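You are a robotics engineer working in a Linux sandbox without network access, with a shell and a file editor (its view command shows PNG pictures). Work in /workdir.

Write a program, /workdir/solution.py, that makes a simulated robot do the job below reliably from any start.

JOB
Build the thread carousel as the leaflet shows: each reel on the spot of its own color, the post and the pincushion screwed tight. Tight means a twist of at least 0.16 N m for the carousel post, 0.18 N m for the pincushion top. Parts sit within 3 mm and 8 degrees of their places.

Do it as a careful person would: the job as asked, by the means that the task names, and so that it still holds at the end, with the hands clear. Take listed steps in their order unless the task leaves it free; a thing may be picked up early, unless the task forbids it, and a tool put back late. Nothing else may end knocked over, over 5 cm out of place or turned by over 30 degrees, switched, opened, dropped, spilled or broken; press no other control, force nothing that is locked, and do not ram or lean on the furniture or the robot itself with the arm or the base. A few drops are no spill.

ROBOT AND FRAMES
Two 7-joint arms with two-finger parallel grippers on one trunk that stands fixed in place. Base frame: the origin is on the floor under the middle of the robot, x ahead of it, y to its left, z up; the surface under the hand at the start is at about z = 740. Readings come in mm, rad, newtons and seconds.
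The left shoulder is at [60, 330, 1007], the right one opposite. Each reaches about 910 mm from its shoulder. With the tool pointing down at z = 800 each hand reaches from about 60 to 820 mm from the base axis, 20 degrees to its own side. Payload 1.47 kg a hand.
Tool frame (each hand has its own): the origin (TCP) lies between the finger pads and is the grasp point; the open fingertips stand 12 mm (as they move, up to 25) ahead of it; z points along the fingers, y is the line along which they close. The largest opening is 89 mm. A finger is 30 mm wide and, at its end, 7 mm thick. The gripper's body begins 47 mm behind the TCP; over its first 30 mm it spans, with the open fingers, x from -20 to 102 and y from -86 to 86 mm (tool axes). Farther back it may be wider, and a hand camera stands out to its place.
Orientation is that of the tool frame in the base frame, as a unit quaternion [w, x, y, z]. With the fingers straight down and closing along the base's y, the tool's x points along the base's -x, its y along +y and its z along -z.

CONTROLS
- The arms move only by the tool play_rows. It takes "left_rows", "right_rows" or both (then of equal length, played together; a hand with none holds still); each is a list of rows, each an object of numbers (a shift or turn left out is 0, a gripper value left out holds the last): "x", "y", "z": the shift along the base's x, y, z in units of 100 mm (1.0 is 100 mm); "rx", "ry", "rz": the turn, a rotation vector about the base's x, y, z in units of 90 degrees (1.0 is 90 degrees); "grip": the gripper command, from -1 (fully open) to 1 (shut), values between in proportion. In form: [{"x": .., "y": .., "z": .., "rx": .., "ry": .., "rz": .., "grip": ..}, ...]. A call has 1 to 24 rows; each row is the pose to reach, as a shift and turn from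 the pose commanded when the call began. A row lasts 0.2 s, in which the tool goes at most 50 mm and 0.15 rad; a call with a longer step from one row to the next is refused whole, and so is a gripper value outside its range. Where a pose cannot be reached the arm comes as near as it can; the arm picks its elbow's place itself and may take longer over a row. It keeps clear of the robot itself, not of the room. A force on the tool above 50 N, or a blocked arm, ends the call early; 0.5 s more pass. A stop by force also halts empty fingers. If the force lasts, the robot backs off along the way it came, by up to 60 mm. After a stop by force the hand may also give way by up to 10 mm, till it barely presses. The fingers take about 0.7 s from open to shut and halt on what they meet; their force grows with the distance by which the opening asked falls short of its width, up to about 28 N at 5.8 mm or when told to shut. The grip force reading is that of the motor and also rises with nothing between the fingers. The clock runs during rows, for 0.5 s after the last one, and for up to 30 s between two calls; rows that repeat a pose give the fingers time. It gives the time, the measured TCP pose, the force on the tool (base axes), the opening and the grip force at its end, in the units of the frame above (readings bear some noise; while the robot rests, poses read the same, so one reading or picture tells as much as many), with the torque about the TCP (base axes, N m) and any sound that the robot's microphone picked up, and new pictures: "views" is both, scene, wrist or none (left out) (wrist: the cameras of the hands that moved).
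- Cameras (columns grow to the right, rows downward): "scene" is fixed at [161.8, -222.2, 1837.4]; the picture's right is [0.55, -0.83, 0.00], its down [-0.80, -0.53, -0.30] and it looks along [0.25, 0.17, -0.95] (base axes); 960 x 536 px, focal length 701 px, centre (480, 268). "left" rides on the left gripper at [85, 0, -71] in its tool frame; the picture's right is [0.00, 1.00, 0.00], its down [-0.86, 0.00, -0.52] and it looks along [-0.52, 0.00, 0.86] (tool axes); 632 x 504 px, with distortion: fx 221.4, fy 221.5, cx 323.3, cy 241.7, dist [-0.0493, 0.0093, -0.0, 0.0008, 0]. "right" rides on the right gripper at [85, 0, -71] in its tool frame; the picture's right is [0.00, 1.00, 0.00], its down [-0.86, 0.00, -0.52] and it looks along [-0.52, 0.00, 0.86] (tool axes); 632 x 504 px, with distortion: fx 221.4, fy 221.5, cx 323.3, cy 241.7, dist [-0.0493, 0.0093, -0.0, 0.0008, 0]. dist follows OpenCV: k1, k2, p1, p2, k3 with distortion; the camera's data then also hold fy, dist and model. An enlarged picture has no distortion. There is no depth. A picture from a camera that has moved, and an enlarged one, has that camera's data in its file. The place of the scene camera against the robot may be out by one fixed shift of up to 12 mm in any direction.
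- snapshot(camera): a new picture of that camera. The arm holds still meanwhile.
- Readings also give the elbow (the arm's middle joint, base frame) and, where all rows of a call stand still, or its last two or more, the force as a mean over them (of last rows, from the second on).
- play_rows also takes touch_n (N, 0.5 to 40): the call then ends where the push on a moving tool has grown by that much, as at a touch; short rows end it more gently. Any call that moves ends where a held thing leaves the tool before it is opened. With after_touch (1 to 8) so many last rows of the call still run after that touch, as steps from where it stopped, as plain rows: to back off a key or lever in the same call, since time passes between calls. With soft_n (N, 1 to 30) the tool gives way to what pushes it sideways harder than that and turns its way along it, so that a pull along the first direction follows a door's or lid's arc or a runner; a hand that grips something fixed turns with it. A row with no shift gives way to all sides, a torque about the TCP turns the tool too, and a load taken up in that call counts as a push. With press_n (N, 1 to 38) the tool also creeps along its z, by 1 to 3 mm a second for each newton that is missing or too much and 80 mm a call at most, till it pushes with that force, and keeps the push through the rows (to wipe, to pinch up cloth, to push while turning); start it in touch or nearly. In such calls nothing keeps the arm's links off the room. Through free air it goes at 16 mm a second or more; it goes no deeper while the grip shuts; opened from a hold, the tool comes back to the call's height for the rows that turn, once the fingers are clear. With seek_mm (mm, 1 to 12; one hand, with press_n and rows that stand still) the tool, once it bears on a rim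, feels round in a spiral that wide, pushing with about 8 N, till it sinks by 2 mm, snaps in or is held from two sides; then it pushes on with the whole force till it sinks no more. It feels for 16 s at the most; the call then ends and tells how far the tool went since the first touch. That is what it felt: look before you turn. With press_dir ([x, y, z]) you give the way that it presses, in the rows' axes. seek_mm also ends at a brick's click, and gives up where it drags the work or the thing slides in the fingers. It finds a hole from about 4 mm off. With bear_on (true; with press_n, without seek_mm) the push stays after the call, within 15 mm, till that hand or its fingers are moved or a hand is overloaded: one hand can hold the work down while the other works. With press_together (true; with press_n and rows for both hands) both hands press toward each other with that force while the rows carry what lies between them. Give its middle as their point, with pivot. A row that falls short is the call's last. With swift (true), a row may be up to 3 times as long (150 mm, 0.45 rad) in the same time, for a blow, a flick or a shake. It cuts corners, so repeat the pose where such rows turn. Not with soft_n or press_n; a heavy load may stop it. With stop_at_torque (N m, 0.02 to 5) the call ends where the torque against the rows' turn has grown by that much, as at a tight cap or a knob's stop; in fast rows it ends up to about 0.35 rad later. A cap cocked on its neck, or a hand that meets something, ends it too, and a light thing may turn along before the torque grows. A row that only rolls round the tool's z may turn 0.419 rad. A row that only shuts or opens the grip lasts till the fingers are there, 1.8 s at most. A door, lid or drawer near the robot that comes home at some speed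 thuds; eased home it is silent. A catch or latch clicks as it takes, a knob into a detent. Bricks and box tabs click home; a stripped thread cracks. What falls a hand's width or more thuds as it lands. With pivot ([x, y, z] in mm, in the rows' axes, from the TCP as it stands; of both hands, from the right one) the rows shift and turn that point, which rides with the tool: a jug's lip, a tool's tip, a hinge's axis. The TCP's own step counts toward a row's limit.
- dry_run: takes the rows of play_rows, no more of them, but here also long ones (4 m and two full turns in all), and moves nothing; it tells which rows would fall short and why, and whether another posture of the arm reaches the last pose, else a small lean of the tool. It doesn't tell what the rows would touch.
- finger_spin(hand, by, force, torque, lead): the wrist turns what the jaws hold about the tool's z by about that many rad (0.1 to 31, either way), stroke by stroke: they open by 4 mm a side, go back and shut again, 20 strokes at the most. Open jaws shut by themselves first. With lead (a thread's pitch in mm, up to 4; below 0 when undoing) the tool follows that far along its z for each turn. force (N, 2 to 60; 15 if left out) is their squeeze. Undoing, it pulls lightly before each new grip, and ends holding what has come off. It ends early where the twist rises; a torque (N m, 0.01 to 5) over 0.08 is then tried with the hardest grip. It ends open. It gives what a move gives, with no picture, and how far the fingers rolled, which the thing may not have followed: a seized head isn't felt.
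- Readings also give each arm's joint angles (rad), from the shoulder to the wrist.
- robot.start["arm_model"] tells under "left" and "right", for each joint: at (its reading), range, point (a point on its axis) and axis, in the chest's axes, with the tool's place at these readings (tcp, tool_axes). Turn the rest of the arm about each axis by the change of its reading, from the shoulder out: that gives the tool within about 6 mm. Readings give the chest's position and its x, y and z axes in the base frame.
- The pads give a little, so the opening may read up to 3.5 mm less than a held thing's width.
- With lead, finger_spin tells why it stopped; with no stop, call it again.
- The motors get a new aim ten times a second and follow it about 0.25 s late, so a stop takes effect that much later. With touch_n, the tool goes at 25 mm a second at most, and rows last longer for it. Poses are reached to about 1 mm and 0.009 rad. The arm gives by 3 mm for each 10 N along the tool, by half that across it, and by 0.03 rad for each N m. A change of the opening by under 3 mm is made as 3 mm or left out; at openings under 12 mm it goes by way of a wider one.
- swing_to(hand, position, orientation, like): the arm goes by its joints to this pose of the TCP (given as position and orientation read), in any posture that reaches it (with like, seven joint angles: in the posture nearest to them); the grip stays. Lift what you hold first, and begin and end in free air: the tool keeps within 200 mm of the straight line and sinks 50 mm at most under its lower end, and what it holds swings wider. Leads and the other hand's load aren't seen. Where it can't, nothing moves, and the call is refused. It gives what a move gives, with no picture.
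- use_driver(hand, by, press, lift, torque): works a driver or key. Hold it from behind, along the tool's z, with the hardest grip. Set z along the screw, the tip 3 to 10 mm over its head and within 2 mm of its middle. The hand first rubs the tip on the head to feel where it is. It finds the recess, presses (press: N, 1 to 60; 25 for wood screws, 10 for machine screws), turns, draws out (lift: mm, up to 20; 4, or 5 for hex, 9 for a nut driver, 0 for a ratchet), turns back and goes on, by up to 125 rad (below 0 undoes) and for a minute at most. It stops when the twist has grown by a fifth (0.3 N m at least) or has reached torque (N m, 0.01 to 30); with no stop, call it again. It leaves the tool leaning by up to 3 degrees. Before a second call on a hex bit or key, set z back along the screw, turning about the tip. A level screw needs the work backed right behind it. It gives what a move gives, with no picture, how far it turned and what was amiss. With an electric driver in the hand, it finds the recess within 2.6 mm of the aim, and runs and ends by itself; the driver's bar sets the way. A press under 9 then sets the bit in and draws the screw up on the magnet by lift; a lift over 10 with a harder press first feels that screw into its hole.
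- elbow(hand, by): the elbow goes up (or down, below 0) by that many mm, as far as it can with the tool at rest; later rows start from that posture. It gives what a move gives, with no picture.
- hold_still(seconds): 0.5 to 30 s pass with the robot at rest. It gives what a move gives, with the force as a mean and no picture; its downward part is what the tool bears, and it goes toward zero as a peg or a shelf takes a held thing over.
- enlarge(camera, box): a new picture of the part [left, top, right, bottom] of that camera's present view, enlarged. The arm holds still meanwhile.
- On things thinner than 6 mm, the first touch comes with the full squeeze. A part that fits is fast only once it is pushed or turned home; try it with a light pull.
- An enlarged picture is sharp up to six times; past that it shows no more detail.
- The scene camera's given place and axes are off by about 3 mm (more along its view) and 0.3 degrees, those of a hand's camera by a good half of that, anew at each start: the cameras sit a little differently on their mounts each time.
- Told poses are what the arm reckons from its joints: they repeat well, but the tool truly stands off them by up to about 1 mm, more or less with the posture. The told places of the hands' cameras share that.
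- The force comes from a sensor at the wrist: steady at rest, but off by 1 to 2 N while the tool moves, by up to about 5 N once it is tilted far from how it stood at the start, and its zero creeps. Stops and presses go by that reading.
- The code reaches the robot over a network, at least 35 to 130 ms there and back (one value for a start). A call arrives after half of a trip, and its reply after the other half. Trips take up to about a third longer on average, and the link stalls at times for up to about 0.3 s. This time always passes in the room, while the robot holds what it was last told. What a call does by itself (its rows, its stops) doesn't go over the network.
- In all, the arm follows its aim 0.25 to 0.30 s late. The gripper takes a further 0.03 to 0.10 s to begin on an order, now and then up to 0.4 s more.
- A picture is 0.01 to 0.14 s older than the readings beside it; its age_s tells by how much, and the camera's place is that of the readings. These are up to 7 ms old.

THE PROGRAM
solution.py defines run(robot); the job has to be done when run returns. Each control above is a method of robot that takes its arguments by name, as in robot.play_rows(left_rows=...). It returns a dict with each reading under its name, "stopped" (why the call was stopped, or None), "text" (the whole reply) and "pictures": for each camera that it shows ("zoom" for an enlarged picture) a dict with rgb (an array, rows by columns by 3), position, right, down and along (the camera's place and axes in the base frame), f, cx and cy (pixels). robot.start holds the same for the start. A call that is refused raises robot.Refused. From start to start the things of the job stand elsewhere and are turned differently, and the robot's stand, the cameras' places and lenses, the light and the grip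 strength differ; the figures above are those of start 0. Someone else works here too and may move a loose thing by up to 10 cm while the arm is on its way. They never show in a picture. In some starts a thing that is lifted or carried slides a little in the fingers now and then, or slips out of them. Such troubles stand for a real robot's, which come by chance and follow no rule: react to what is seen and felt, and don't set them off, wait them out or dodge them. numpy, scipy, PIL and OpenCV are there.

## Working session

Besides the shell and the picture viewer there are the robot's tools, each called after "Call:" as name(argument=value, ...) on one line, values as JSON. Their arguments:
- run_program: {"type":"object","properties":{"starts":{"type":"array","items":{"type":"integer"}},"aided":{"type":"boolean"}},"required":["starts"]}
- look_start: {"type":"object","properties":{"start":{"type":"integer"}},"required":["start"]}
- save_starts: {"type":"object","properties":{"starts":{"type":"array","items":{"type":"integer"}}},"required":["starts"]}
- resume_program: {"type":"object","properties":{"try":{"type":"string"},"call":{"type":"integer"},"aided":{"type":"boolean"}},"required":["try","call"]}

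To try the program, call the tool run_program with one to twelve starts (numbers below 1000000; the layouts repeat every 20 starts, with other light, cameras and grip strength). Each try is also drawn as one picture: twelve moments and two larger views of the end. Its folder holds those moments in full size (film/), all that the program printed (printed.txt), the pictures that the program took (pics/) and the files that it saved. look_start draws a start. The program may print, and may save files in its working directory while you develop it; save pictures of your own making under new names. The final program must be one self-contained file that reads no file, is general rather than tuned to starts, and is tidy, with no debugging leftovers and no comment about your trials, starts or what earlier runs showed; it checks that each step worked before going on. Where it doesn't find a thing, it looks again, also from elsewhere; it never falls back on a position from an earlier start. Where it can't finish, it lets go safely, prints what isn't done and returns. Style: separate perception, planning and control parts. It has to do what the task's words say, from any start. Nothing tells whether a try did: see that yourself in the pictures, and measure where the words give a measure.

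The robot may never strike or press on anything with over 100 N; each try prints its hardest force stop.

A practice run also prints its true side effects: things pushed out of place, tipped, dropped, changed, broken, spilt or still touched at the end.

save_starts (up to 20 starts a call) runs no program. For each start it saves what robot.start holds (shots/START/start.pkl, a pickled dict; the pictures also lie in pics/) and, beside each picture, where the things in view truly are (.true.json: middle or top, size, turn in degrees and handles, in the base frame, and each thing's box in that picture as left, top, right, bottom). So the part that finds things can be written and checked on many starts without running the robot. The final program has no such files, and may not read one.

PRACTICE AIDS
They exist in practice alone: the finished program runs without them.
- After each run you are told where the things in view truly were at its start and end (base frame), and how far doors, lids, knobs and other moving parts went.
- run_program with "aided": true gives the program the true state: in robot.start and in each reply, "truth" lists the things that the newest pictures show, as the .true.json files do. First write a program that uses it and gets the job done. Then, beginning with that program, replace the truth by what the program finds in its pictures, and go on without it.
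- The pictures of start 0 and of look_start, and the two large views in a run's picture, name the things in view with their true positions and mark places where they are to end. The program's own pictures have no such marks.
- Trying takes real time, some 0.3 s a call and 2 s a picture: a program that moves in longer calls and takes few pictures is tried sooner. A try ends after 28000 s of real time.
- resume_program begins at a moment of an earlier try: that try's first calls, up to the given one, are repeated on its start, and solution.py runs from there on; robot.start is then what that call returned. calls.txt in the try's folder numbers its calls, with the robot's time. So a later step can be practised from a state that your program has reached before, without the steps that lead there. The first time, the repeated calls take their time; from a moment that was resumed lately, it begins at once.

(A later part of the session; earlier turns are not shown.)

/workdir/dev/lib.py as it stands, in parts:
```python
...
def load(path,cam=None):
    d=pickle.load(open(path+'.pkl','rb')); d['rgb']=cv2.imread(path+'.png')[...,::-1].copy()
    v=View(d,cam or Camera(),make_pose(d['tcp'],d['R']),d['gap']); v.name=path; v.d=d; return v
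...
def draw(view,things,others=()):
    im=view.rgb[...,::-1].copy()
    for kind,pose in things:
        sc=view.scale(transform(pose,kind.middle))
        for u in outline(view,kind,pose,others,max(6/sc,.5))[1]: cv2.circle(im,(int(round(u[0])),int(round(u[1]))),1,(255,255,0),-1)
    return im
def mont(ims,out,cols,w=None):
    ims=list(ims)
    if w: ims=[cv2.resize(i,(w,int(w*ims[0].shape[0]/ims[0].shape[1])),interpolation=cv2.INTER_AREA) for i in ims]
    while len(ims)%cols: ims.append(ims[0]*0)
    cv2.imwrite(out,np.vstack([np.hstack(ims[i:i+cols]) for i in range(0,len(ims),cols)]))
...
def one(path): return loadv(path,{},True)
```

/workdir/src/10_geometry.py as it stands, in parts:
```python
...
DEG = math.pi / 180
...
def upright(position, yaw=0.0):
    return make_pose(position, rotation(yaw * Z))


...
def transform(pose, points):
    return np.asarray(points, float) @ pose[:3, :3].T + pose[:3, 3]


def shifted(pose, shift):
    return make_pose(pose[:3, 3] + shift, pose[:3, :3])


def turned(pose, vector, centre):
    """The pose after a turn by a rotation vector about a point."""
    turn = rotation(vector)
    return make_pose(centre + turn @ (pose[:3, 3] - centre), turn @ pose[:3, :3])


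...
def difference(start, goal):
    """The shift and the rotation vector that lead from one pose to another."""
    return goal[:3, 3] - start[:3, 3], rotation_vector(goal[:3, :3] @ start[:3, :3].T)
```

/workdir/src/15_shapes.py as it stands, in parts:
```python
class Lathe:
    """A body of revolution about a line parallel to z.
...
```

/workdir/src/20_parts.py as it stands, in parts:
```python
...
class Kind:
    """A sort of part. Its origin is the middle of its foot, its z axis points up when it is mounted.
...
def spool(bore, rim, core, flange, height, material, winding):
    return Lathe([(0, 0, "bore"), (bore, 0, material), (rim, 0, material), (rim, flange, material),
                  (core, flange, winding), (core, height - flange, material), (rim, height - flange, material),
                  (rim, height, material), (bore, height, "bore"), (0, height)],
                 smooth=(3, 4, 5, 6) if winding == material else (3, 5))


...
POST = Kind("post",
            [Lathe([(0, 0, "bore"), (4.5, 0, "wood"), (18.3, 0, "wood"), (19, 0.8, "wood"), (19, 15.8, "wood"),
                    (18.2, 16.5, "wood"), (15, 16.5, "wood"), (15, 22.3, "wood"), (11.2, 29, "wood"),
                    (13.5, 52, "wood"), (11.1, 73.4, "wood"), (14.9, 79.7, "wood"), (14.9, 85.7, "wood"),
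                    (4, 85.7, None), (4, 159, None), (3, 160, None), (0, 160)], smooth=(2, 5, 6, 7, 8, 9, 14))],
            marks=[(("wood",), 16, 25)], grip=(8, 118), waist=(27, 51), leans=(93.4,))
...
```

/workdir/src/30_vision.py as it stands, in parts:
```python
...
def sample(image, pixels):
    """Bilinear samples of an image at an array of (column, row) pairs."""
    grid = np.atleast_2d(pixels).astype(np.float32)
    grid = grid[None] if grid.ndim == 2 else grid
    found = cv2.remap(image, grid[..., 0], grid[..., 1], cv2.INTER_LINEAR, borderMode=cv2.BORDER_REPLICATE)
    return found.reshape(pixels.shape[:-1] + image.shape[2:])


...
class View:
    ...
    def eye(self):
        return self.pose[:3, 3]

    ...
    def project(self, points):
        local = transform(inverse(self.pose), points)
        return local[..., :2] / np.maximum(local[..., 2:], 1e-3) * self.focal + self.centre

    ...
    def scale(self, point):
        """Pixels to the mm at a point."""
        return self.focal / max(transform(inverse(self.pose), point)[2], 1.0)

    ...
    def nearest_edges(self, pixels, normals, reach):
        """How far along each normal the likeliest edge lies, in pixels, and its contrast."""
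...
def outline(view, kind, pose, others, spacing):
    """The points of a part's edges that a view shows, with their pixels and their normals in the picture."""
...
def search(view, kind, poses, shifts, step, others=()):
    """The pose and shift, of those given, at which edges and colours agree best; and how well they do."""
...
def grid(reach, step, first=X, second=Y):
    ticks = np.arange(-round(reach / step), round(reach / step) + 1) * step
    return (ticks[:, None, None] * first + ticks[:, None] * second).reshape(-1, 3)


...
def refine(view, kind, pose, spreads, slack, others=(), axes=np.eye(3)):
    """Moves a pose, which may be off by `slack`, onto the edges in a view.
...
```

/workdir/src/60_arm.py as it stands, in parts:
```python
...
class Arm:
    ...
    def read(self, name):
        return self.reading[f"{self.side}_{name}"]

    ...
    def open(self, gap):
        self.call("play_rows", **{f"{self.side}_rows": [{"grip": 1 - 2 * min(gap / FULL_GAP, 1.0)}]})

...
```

View /workdir/tmp/m.png

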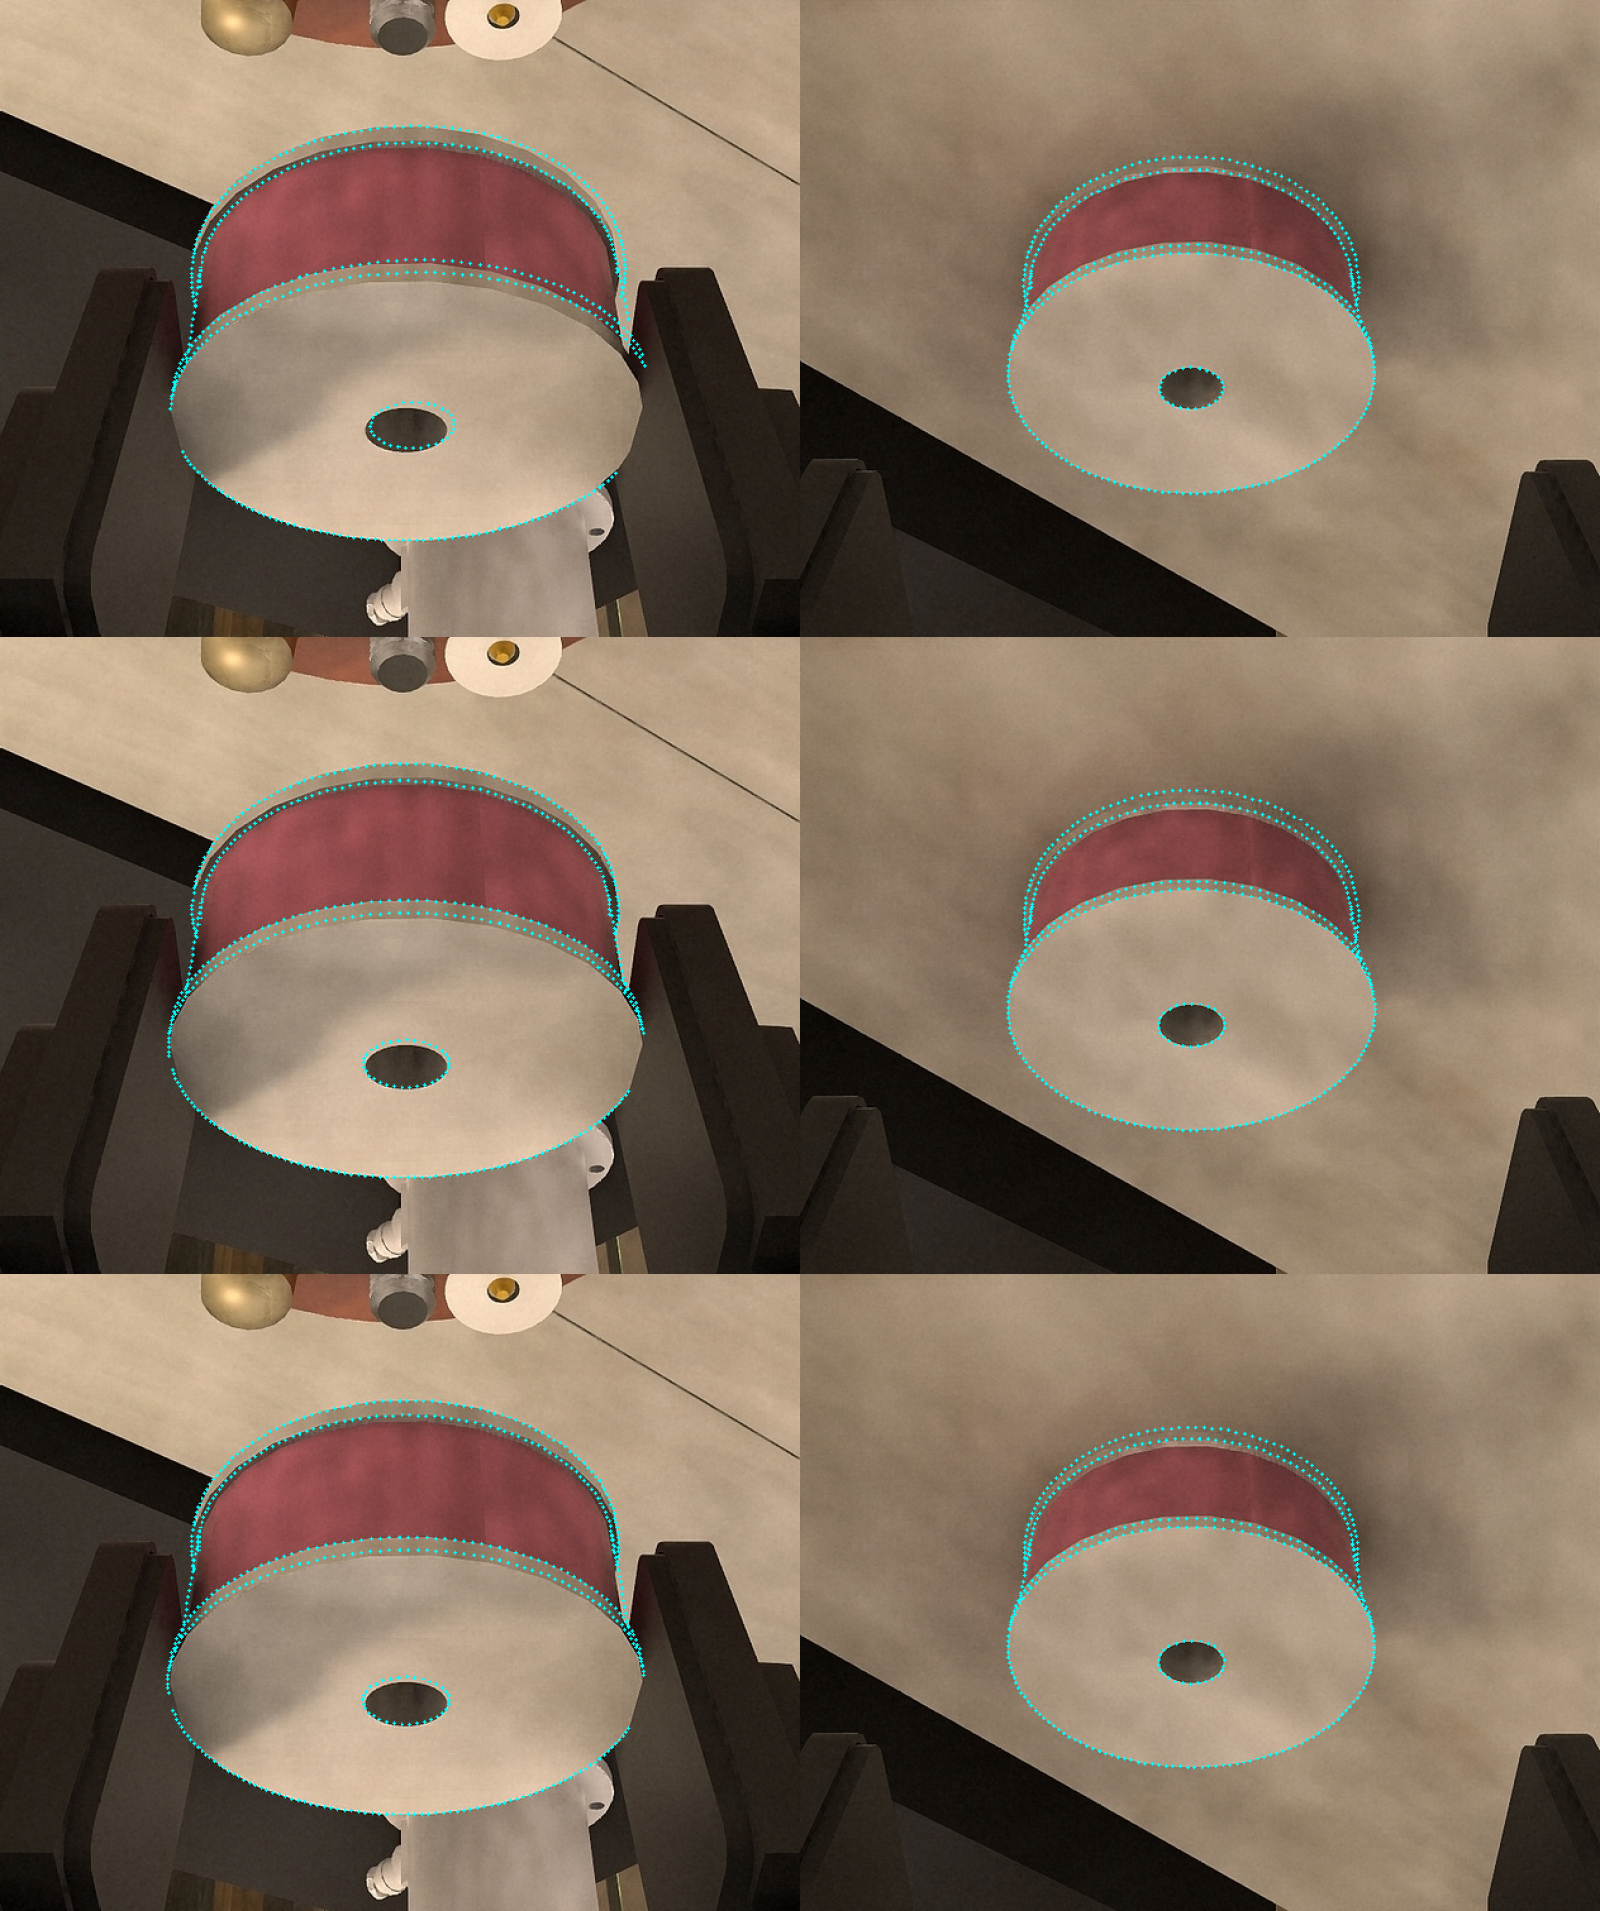

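```bash
cd /workdir; cat > dev/t_rib.py <<'E'
exec(open('/workdir/dev/lib.py').read())
v3,v4,v6=[one(f'runs/014_start1/v{k}') for k in (103,104,106)]
def pose_of(v,name): return [t[2] for t in v.d['things'] if t[0]==name][0]
p4=pose_of(v4,'ribbon roll'); print(transform(p4,[0,0,10]))
ax=v4.tool[:3,:3]
ims=[]
for R,core,fl,H in [(26,25,1.5,20),(25.8,24.8,2,20),(25.8,24.6,1.8,20),(25.8,24.8,1.5,19.5)]:
  K=Kind("r",[spool(4.55,R,core,fl,H,"white","ribbon")],marks=[])
  best=None
  for t in np.arange(-8,8.1,1):
    p=turned(p4,t*DEG*ax[:,1],transform(p4,[0,0,19]))
    p,m=search(v4,K,[p],grid(3,.25,ax[:,0],ax[:,2]),.25)
    f=refine(v4,K,p,(3,1,3,.02,.15,.05),.4,(),ax)
    if not best or f.edges>best.edges: best=f
    if R==26: print(t,round(m,2),difference(p4,f.pose)[0]@ax,difference(p4,f.pose)[1]@ax/DEG,round(f.edges,2))
  f=best; print(R,core,fl,H,difference(p4,f.pose)[0]@ax,difference(p4,f.pose)[1]@ax/DEG,round(f.edges,2),transform(f.pose,[0,0,10]))
  ims.append(draw(v4,[(K,f.pose)]))
mont(ims,'tmp/m.png',2,700)
E
python dev/t_rib.py
```

```text
[409.05 -11.86 953.43]
-8.0 0.62 [-4.66  0.26  2.19] [-0.04 -7.65  0.03] 0.4
-7.0 0.66 [-4.18  0.03  0.8 ] [ 0.19 -6.71 -0.17] 0.42
-6.0 0.7 [-3.89  0.08  2.27] [ 0.1  -4.66 -0.11] 0.47
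-5.0 0.75 [-3.75  0.03  2.03] [ 0.16 -4.71 -0.17] 0.46
-4.0 0.83 [-4.27  0.27  3.77] [-0.11 -3.57  0.14] 0.7
-3.0 0.85 [-4.27  0.27  3.76] [-0.11 -3.57  0.13] 0.7
-2.0 0.84 [-4.19  0.28  3.29] [-0.06 -1.92  0.09] 0.62
-1.0 0.87 [-2.54 -0.22  1.55] [-0.07 -0.64  0.1 ] 0.54
0.0 0.82 [-2.55 -0.21  1.57] [-0.07 -0.64  0.1 ] 0.54
1.0 0.75 [-0.92  0.29  0.08] [-0.42  0.06  0.64] 0.53
2.0 0.69 [-0.91  0.28  0.08] [-0.41  0.07  0.62] 0.53
3.0 0.66 [ 0.24 -0.04 -0.56] [ 0.27  3.16 -0.49] 0.36
4.0 0.65 [ 0.23  0.   -0.41] [ 0.13  3.28 -0.24] 0.36
5.0 0.61 [-0.75  0.12  2.46] [ 0.11  5.16 -0.21] 0.31
6.0 0.59 [-0.72  0.13  2.5 ] [-0.09  5.25  0.17] 0.33
7.0 0.56 [-0.72  0.14  2.53] [-0.08  5.26  0.14] 0.33
8.0 0.55 [0.08 0.22 2.04] [-0.12  9.73  0.28] 0.27
26 25 1.5 20 [-4.27  0.27  3.76] [-0.11 -3.57  0.13] 0.7 [405.62 -14.66 950.78]
25.8 24.8 2 20 [-3.84  0.28  2.74] [-0.13 -1.39  0.18] 0.7 [405.85 -14.5  951.69]
25.8 24.6 1.8 20 [-1.12 -0.25  0.23] [ 0.11 -0.46 -0.16] 0.67 [408.06 -12.3  953.47]
25.8 24.8 1.5 19.5 [-4.21  0.3   2.44] [-0.1  -1.39  0.13] 0.66 [405.63 -14.69 952.07]
```

View /workdir/tmp/m.png

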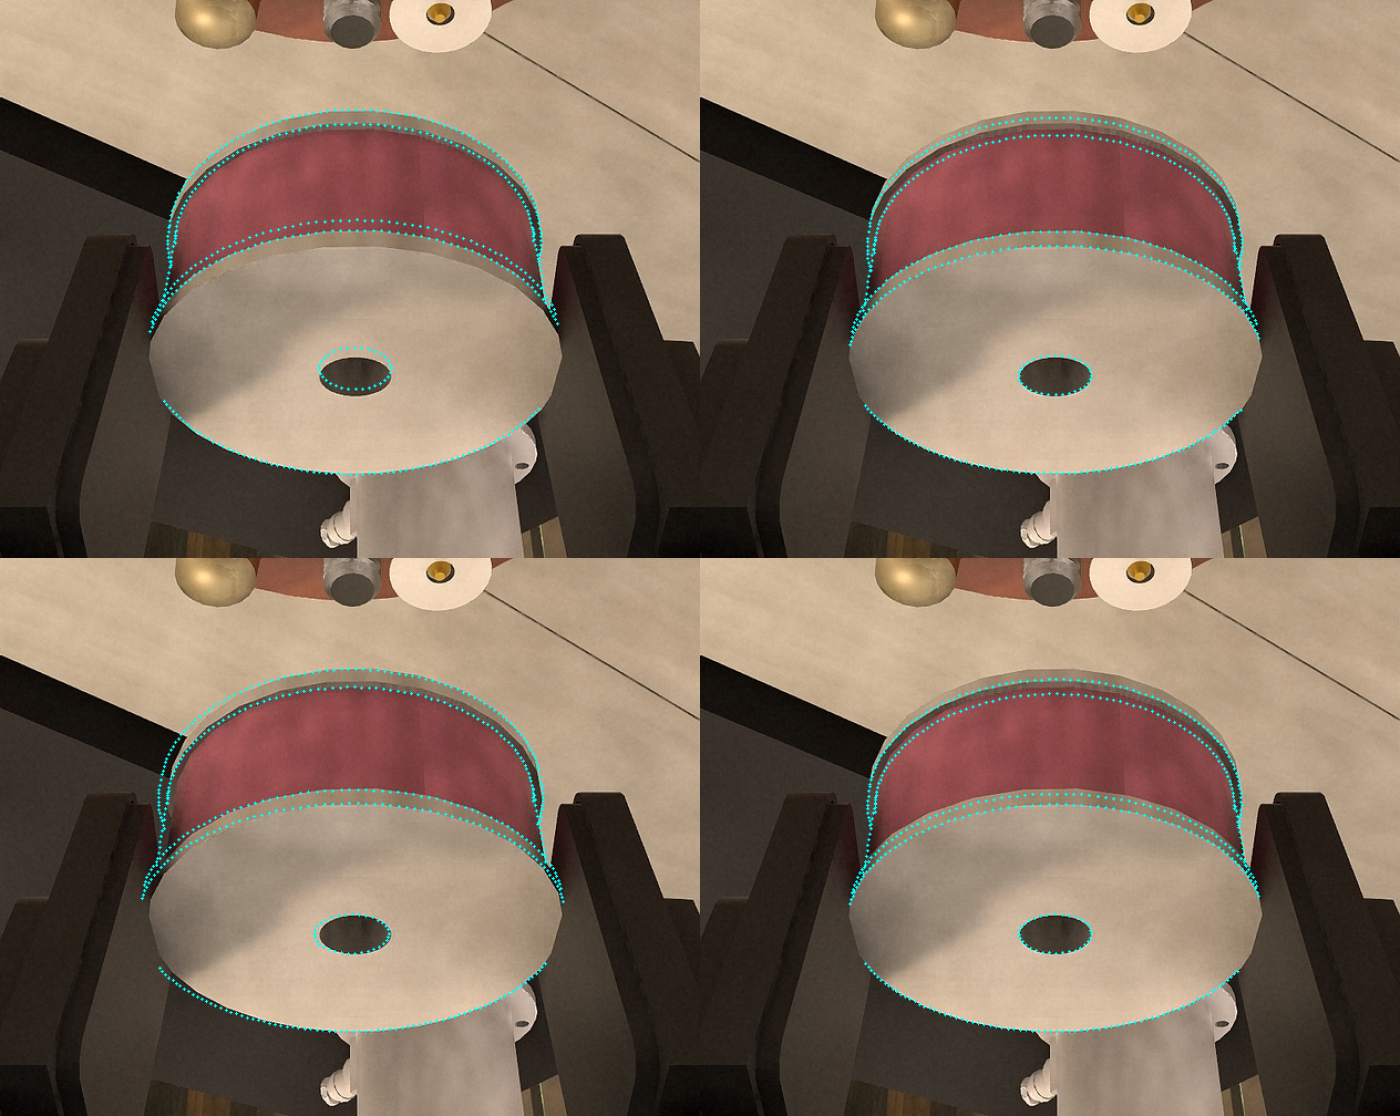

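```bash
cd /workdir; python - <<'E'
import json,glob
for f in glob.glob('/workdir/shots/[0-3]/pics/*.true.json'):
    for t in json.load(open(f))['things']:
        if t['name'] not in('quilting thread reel','wound bobbin','brass thimble'): print(f[15:],t['name'],t['size'])
E
cat > dev/t_rib.py <<'E'
exec(open('/workdir/dev/lib.py').read())
from scipy.optimize import differential_evolution
v3,v4=[one(f'runs/014_start1/v{k}') for k in (103,104)]
def pose_of(v,name): return [t[2] for t in v.d['things'] if t[0]==name][0]
p4=pose_of(v4,'ribbon roll'); p3=upright([250.6,-329.8,739.8])
ax=v4.tool[:3,:3]
class K:
    def __init__(s,x): s.solids=[spool(x[4],x[0],x[0]-x[1],x[2],x[3],"white","ribbon")]
    hides=Kind.hides
def score(v,k,p):
    _,px,n=outline(v,k,p,(),1.5)
    a,b=sample(v.image,px+1.5*n),sample(v.image,px-1.5*n)
    return np.minimum(np.linalg.norm(a-b,axis=1)/((a+b).mean(1)/2+.2),.2).mean()
def f(x):
    k=K(x); return -score(v4,k,shifted(p4,ax@x[5:8]))-score(v3,k,shifted(p3,x[8:11]))
r=differential_evolution(f,[(24.5,26.3),(.5,2),(1.3,2.6),(19,20.6),(4.2,4.8),(-1,1),(-.5,.5),(-.4,.4),(-.7,.7),(-.7,.7),(-.3,.3)],maxiter=60,popsize=8,seed=1,polish=False)
print(r.x,r.fun); k=K(r.x); k.middle=10*Z
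mont([draw(v4,[(k,shifted(p4,ax@r.x[5:8]))]),draw(v3,[(k,shifted(p3,r.x[8:11]))])],'tmp/m.png',2,800)
E
python dev/t_rib.py
```

```text
3/pics/000_scene.true.json upper tier [120.0, 118.0, 22.0]
3/pics/000_scene.true.json ribbon roll [52.0, 49.0, 20.0]
3/pics/000_right.true.json upper tier [120.0, 118.0, 22.0]
3/pics/000_right.true.json ribbon roll [52.0, 49.0, 20.0]
3/pics/000_left.true.json upper tier [120.0, 118.0, 22.0]
3/pics/000_left.true.json ribbon roll [52.0, 49.0, 20.0]
2/pics/000_scene.true.json upper tier [120.0, 118.0, 22.0]
2/pics/000_scene.true.json ribbon roll [52.0, 49.0, 20.0]
2/pics/000_right.true.json upper tier [120.0, 118.0, 22.0]
2/pics/000_right.true.json ribbon roll [52.0, 49.0, 20.0]
2/pics/000_left.true.json upper tier [120.0, 118.0, 22.0]
2/pics/000_left.true.json ribbon roll [52.0, 49.0, 20.0]
0/pics/000_scene.true.json upper tier [120.0, 118.0, 22.0]
0/pics/000_scene.true.json ribbon roll [52.0, 49.0, 20.0]
0/pics/000_right.true.json upper tier [120.0, 118.0, 22.0]
0/pics/000_right.true.json ribbon roll [52.0, 49.0, 20.0]
0/pics/000_left.true.json upper tier [120.0, 118.0, 22.0]
0/pics/000_left.true.json ribbon roll [52.0, 49.0, 20.0]
1/pics/000_scene.true.json upper tier [120.0, 118.0, 22.0]
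1/pics/000_scene.true.json ribbon roll [52.0, 49.0, 20.0]
1/pics/000_right.true.json upper tier [120.0, 118.0, 22.0]
1/pics/000_right.true.json ribbon roll [52.0, 49.0, 20.0]
1/pics/000_left.true.json upper tier [120.0, 118.0, 22.0]
1/pics/000_left.true.json ribbon roll [52.0, 49.0, 20.0]
[25.68  1.04  2.03 20.07  4.47 -0.77 -0.2   0.04  0.39  0.57  0.18] -0.3315442204475403
```

View /workdir/tmp/m.png

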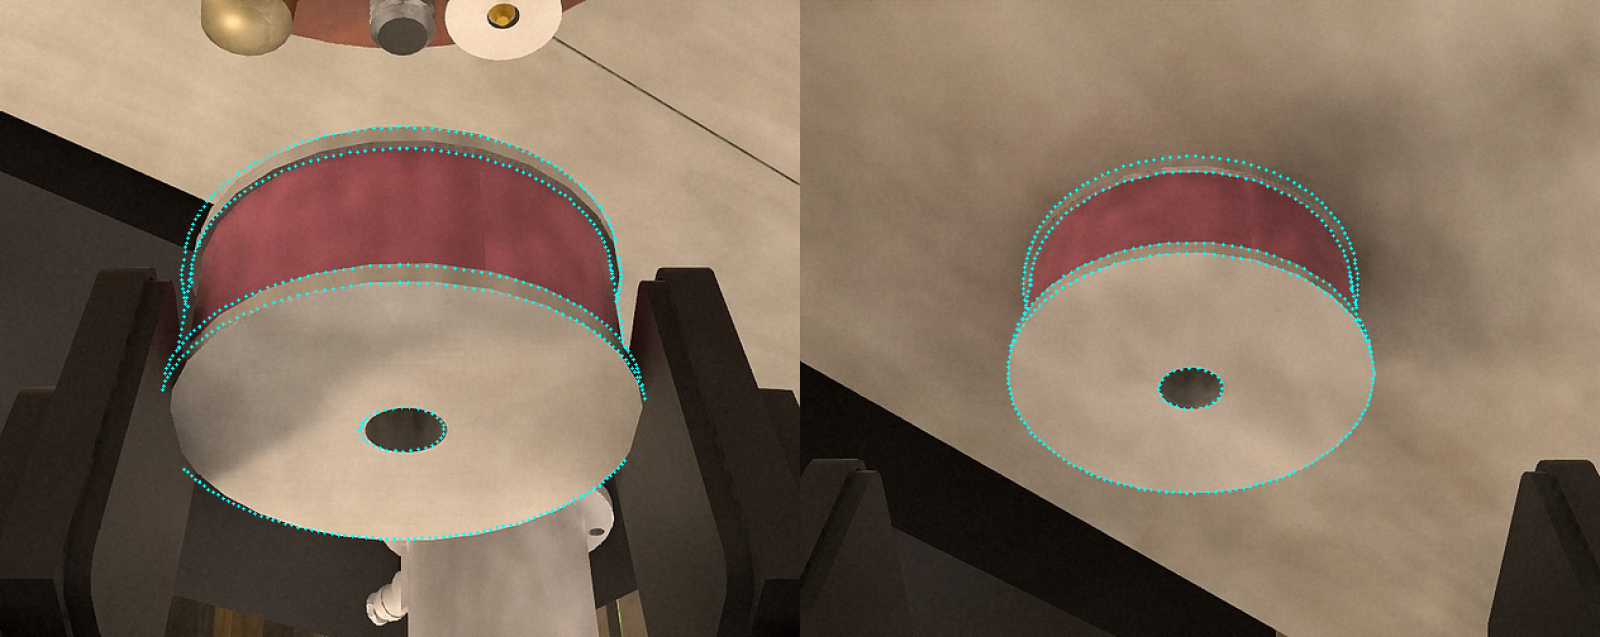

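```bash
cd /workdir; cat > dev/t_rib.py <<'E'
exec(open('/workdir/dev/lib.py').read())
def pose_of(v,name): return [t[2] for t in v.d['things'] if t[0]==name][0]
ims=[]
for k,nxt in ((106,106),(71,71),(32,33),(35,35)):
    v=one(f'runs/014_start1/v{k:03d}'); p=pose_of(v,'post')
    if k==32: p=upright([435.74,-434.7,739.9])
    print(k,p[:3,3], pose_of(v,'base')[:3,3])
    c=v.project(transform(p,[0,0,152])); s=v.scale(transform(p,[0,0,152])); h=12*s
    M=np.array([[300/h,0,300-300/h*c[0]],[0,300/h,300-300/h*c[1]]])
    im=cv2.warpAffine(v.rgb[...,::-1],M,(600,600),flags=cv2.INTER_CUBIC)
    for u in outline(v,POST,p,(),.5)[1]: u=M@[*u,1]; cv2.circle(im,(int(round(u[0])),int(round(u[1]))),1,(255,255,0),-1)
    ims.append(im)
mont(ims,'tmp/m.png',2)
E
python dev/t_rib.py
```

```text
106 [425.25  -0.42 763.88] [425.2   -0.42 739.88]
71 [424.63  -0.09 763.69] [424.76   0.16 739.69]
32 [ 435.74 -434.7   739.9 ] [425.26   0.55 739.97]
35 [425.37  -0.13 763.73] [425.37  -0.13 739.73]
```

View /workdir/tmp/m.png

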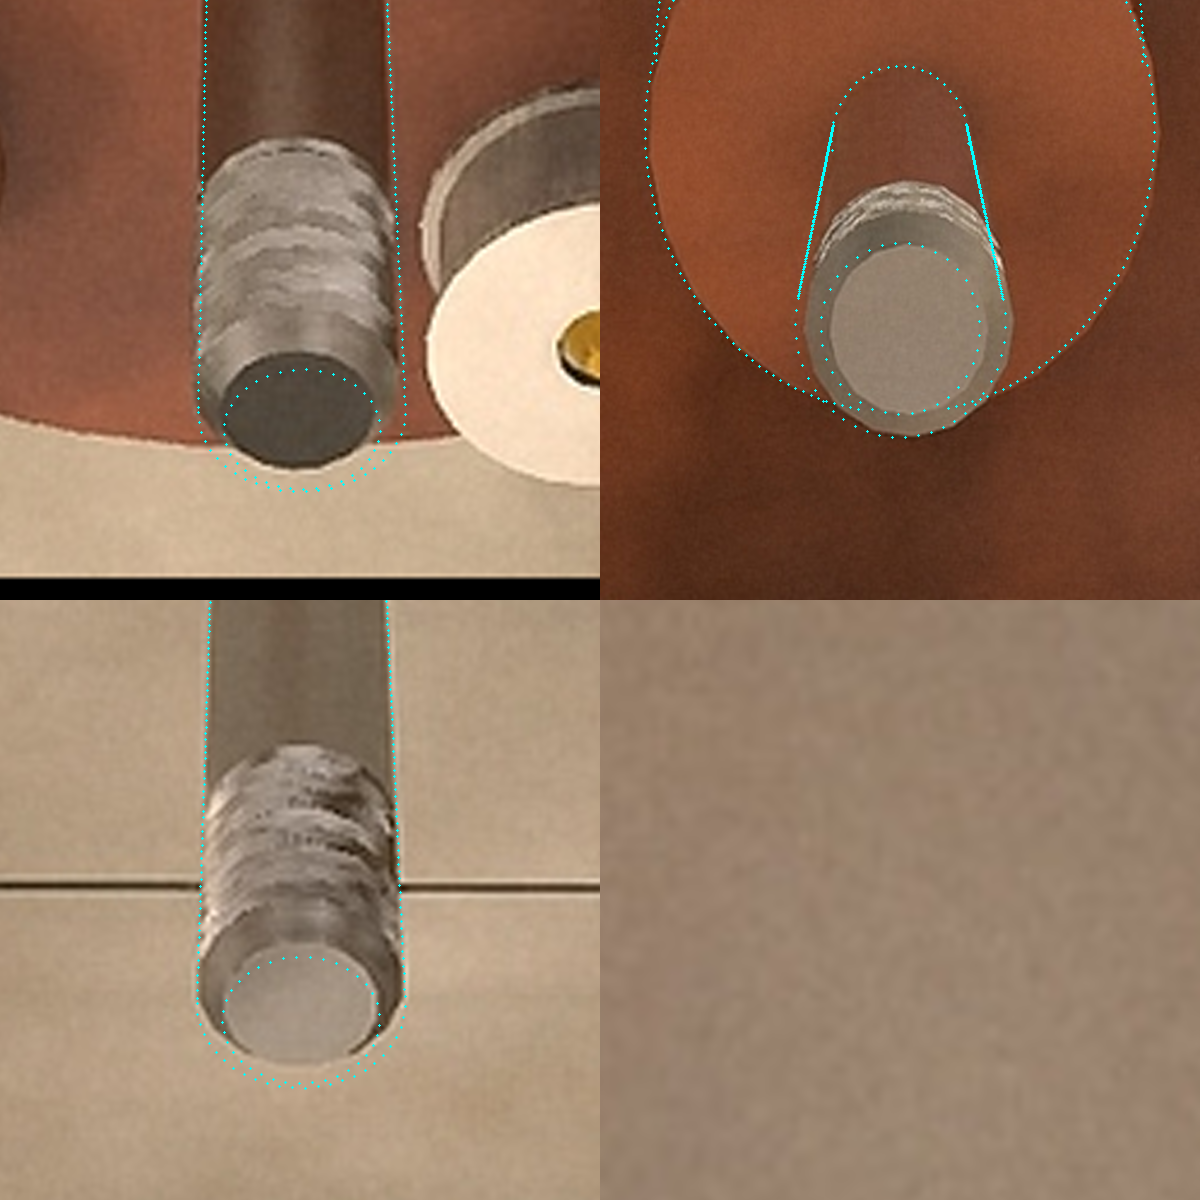

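```bash
cd /workdir; cat > dev/t_rib.py <<'E'
exec(open('/workdir/dev/lib.py').read())
from scipy.optimize import minimize
def pose_of(v,name): return [t[2] for t in v.d['things'] if t[0]==name][0]
vs=[];ps=[]
for k in (30,31,32,33,35,71):
    v=one(f'runs/014_start1/v{k:03d}'); p=pose_of(v,'post')
    if k==32: p=upright([435.74,-434.7,739.9])
    if k==30: p=shifted(p,np.array([0.05,1.93,-.11]))
    vs.append(v); ps.append(p)
class K:
    def __init__(s,x):
        r=x; s.solids=[Lathe([(0,0,"bore"),(4.5,0,"wood"),(r[0]-.7,0,"wood"),(r[0],.8,"wood"),(r[0],r[1]-.7,"wood"),(r[0]-.8,r[1],"wood"),(r[2],r[1],"wood"),(r[2],r[3],"wood"),(r[4],r[5],"wood"),(r[6],r[7],"wood"),(r[8],r[9],"wood"),(r[10],r[11],"wood"),(r[10],r[12],"wood"),(4,r[12],None),(4,r[13],None),(4,r[14],None),(r[15],r[16],None),(0,r[16])],smooth=(2,5,6,7,8,9))]
        s.size=80; s.middle=80*Z
    hides=Kind.hides
x=np.array([19,16.5,15,22.3,11.2,29,13.5,52,11.1,73.4,14.9,79.7,85.2,147,157,3,159.])
def score(v,k,p,w):
    _,px,n=outline(v,k,p,(),1.2)
    o,c=v.nearest_edges(px,n,6)
    return (np.exp(-.5*(o/w)**2)*np.clip(c/.04,0,1)).mean()
def tot(x,w): k=K(x); return sum(score(v,k,p,w) for v,p in zip(vs,ps))
for w in (2,1.5,1,1):
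    k=K(x)
    for i,v in enumerate(vs):
        ps[i]=refine(v,k,ps[i],(1,1,.15 if i>1 else .5,.002,.002,.01),.6).pose
    for i in range(len(x)):
        c=[x+d*np.eye(len(x))[i] for d in (0,-.6,-.3,-.12,.12,.3,.6)]
        x=max(c,key=lambda y:tot(y,w))
    print(x,tot(x,w)/6)
mont([draw(v,[(K(x),p)]) for v,p in zip(vs,ps)],'tmp/m.png',3,660)
E
python dev/t_rib.py
```

```text
Traceback (most recent call last):
  File "/workdir/dev/t_rib.py", line 24, in <module>
    ps[i]=refine(v,k,ps[i],(1,1,.15 if i>1 else .5,.002,.002,.01),.6).pose
          ~~~~~~^^^^^^^^^^^^^^^^^^^^^^^^^^^^^^^^^^^^^^^^^^^^^^^^^^^^^
  File "/workdir/src/30_vision.py", line 244, in refine
    return Fit(pose, found.mean(), float(colour_match(view, *skin(view, kind, pose, others))))
                                                             ~~~~^^^^^^^^^^^^^^^^^^^^^^^^^^
  File "/workdir/src/30_vision.py", line 161, in skin
    facing = (kind.skin_normals * unit(eye - kind.skin_points)).sum(1)
              ^^^^^^^^^^^^^^^^^
AttributeError: 'K' object has no attribute 'skin_normals'
```

View /workdir/tmp/m.png

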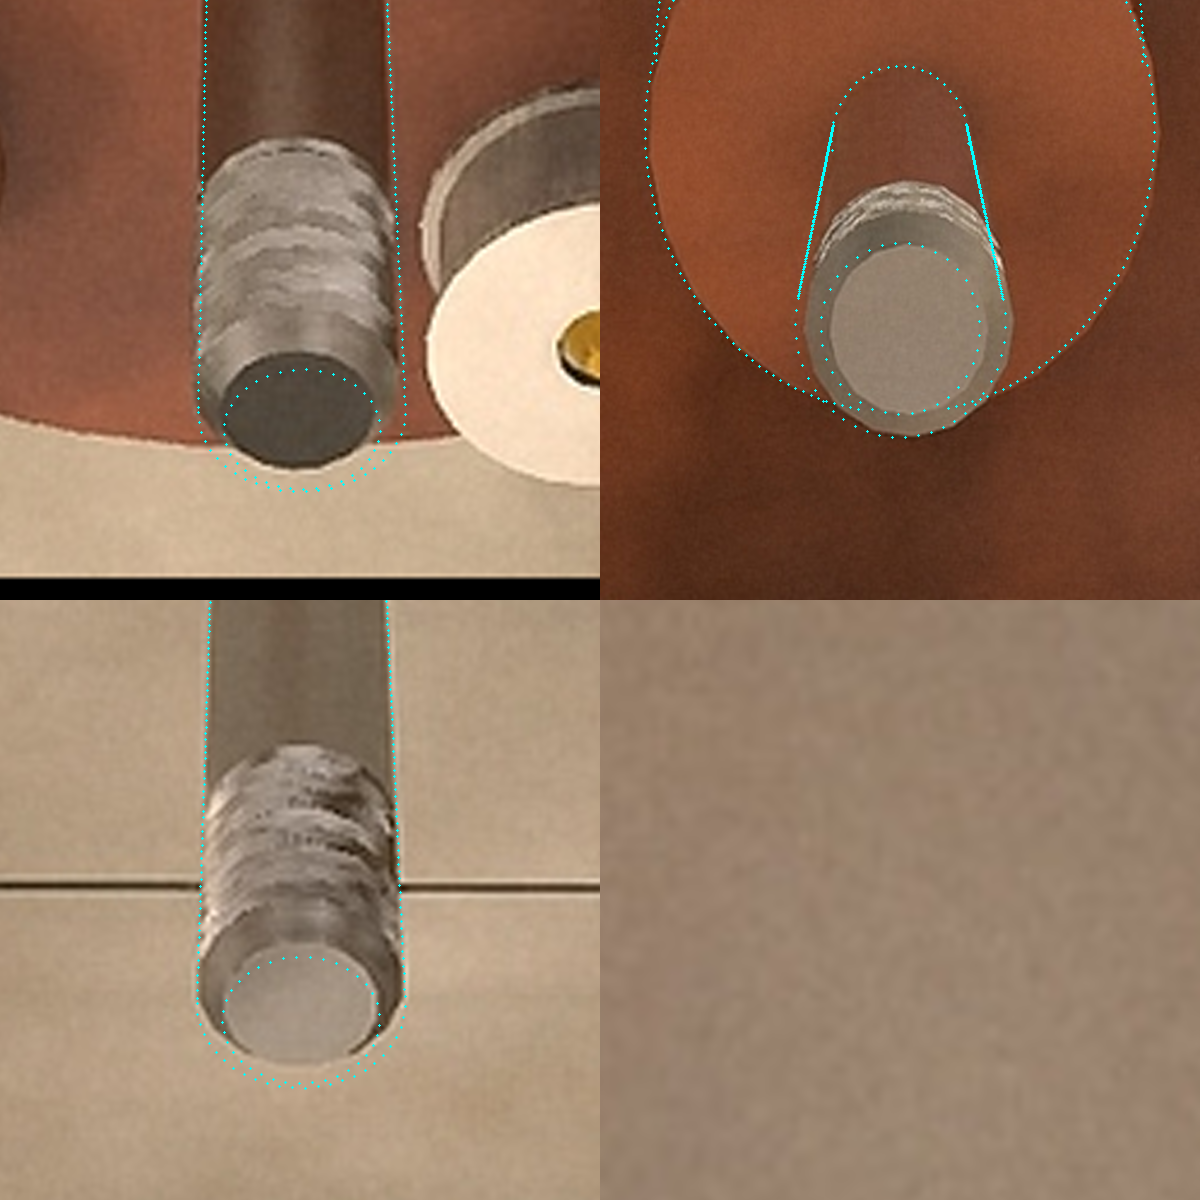

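```bash
cd /workdir; sed -i 's/ps\[i\]=refine(v,k,/ps[i]=refine(v,Kind("p",k.solids,[]),/' dev/t_rib.py; python dev/t_rib.py
```

```text
[ 18.88  16.38  14.7   22.3   10.9   28.4   13.38  51.4   10.98  73.4   14.9   79.1   85.32 147.12 157.     3.   158.88] 0.8732951228860557
[ 18.88  16.5   14.58  21.7   11.02  28.28  13.26  50.8   10.98  73.4   14.9   78.5   85.32 146.52 157.12   3.   158.88] 0.8332398731601476
[ 18.88  16.38  14.7   21.1   10.9   28.28  13.26  50.2   10.98  73.28  14.9   78.2   85.32 146.64 157.42   3.   158.88] 0.7633308737348559
[ 18.88  16.38  14.7   21.1   10.9   27.68  13.26  49.6   10.98  73.28  14.9   78.08  85.32 147.24 157.42   3.   158.88] 0.7687538884956604
```

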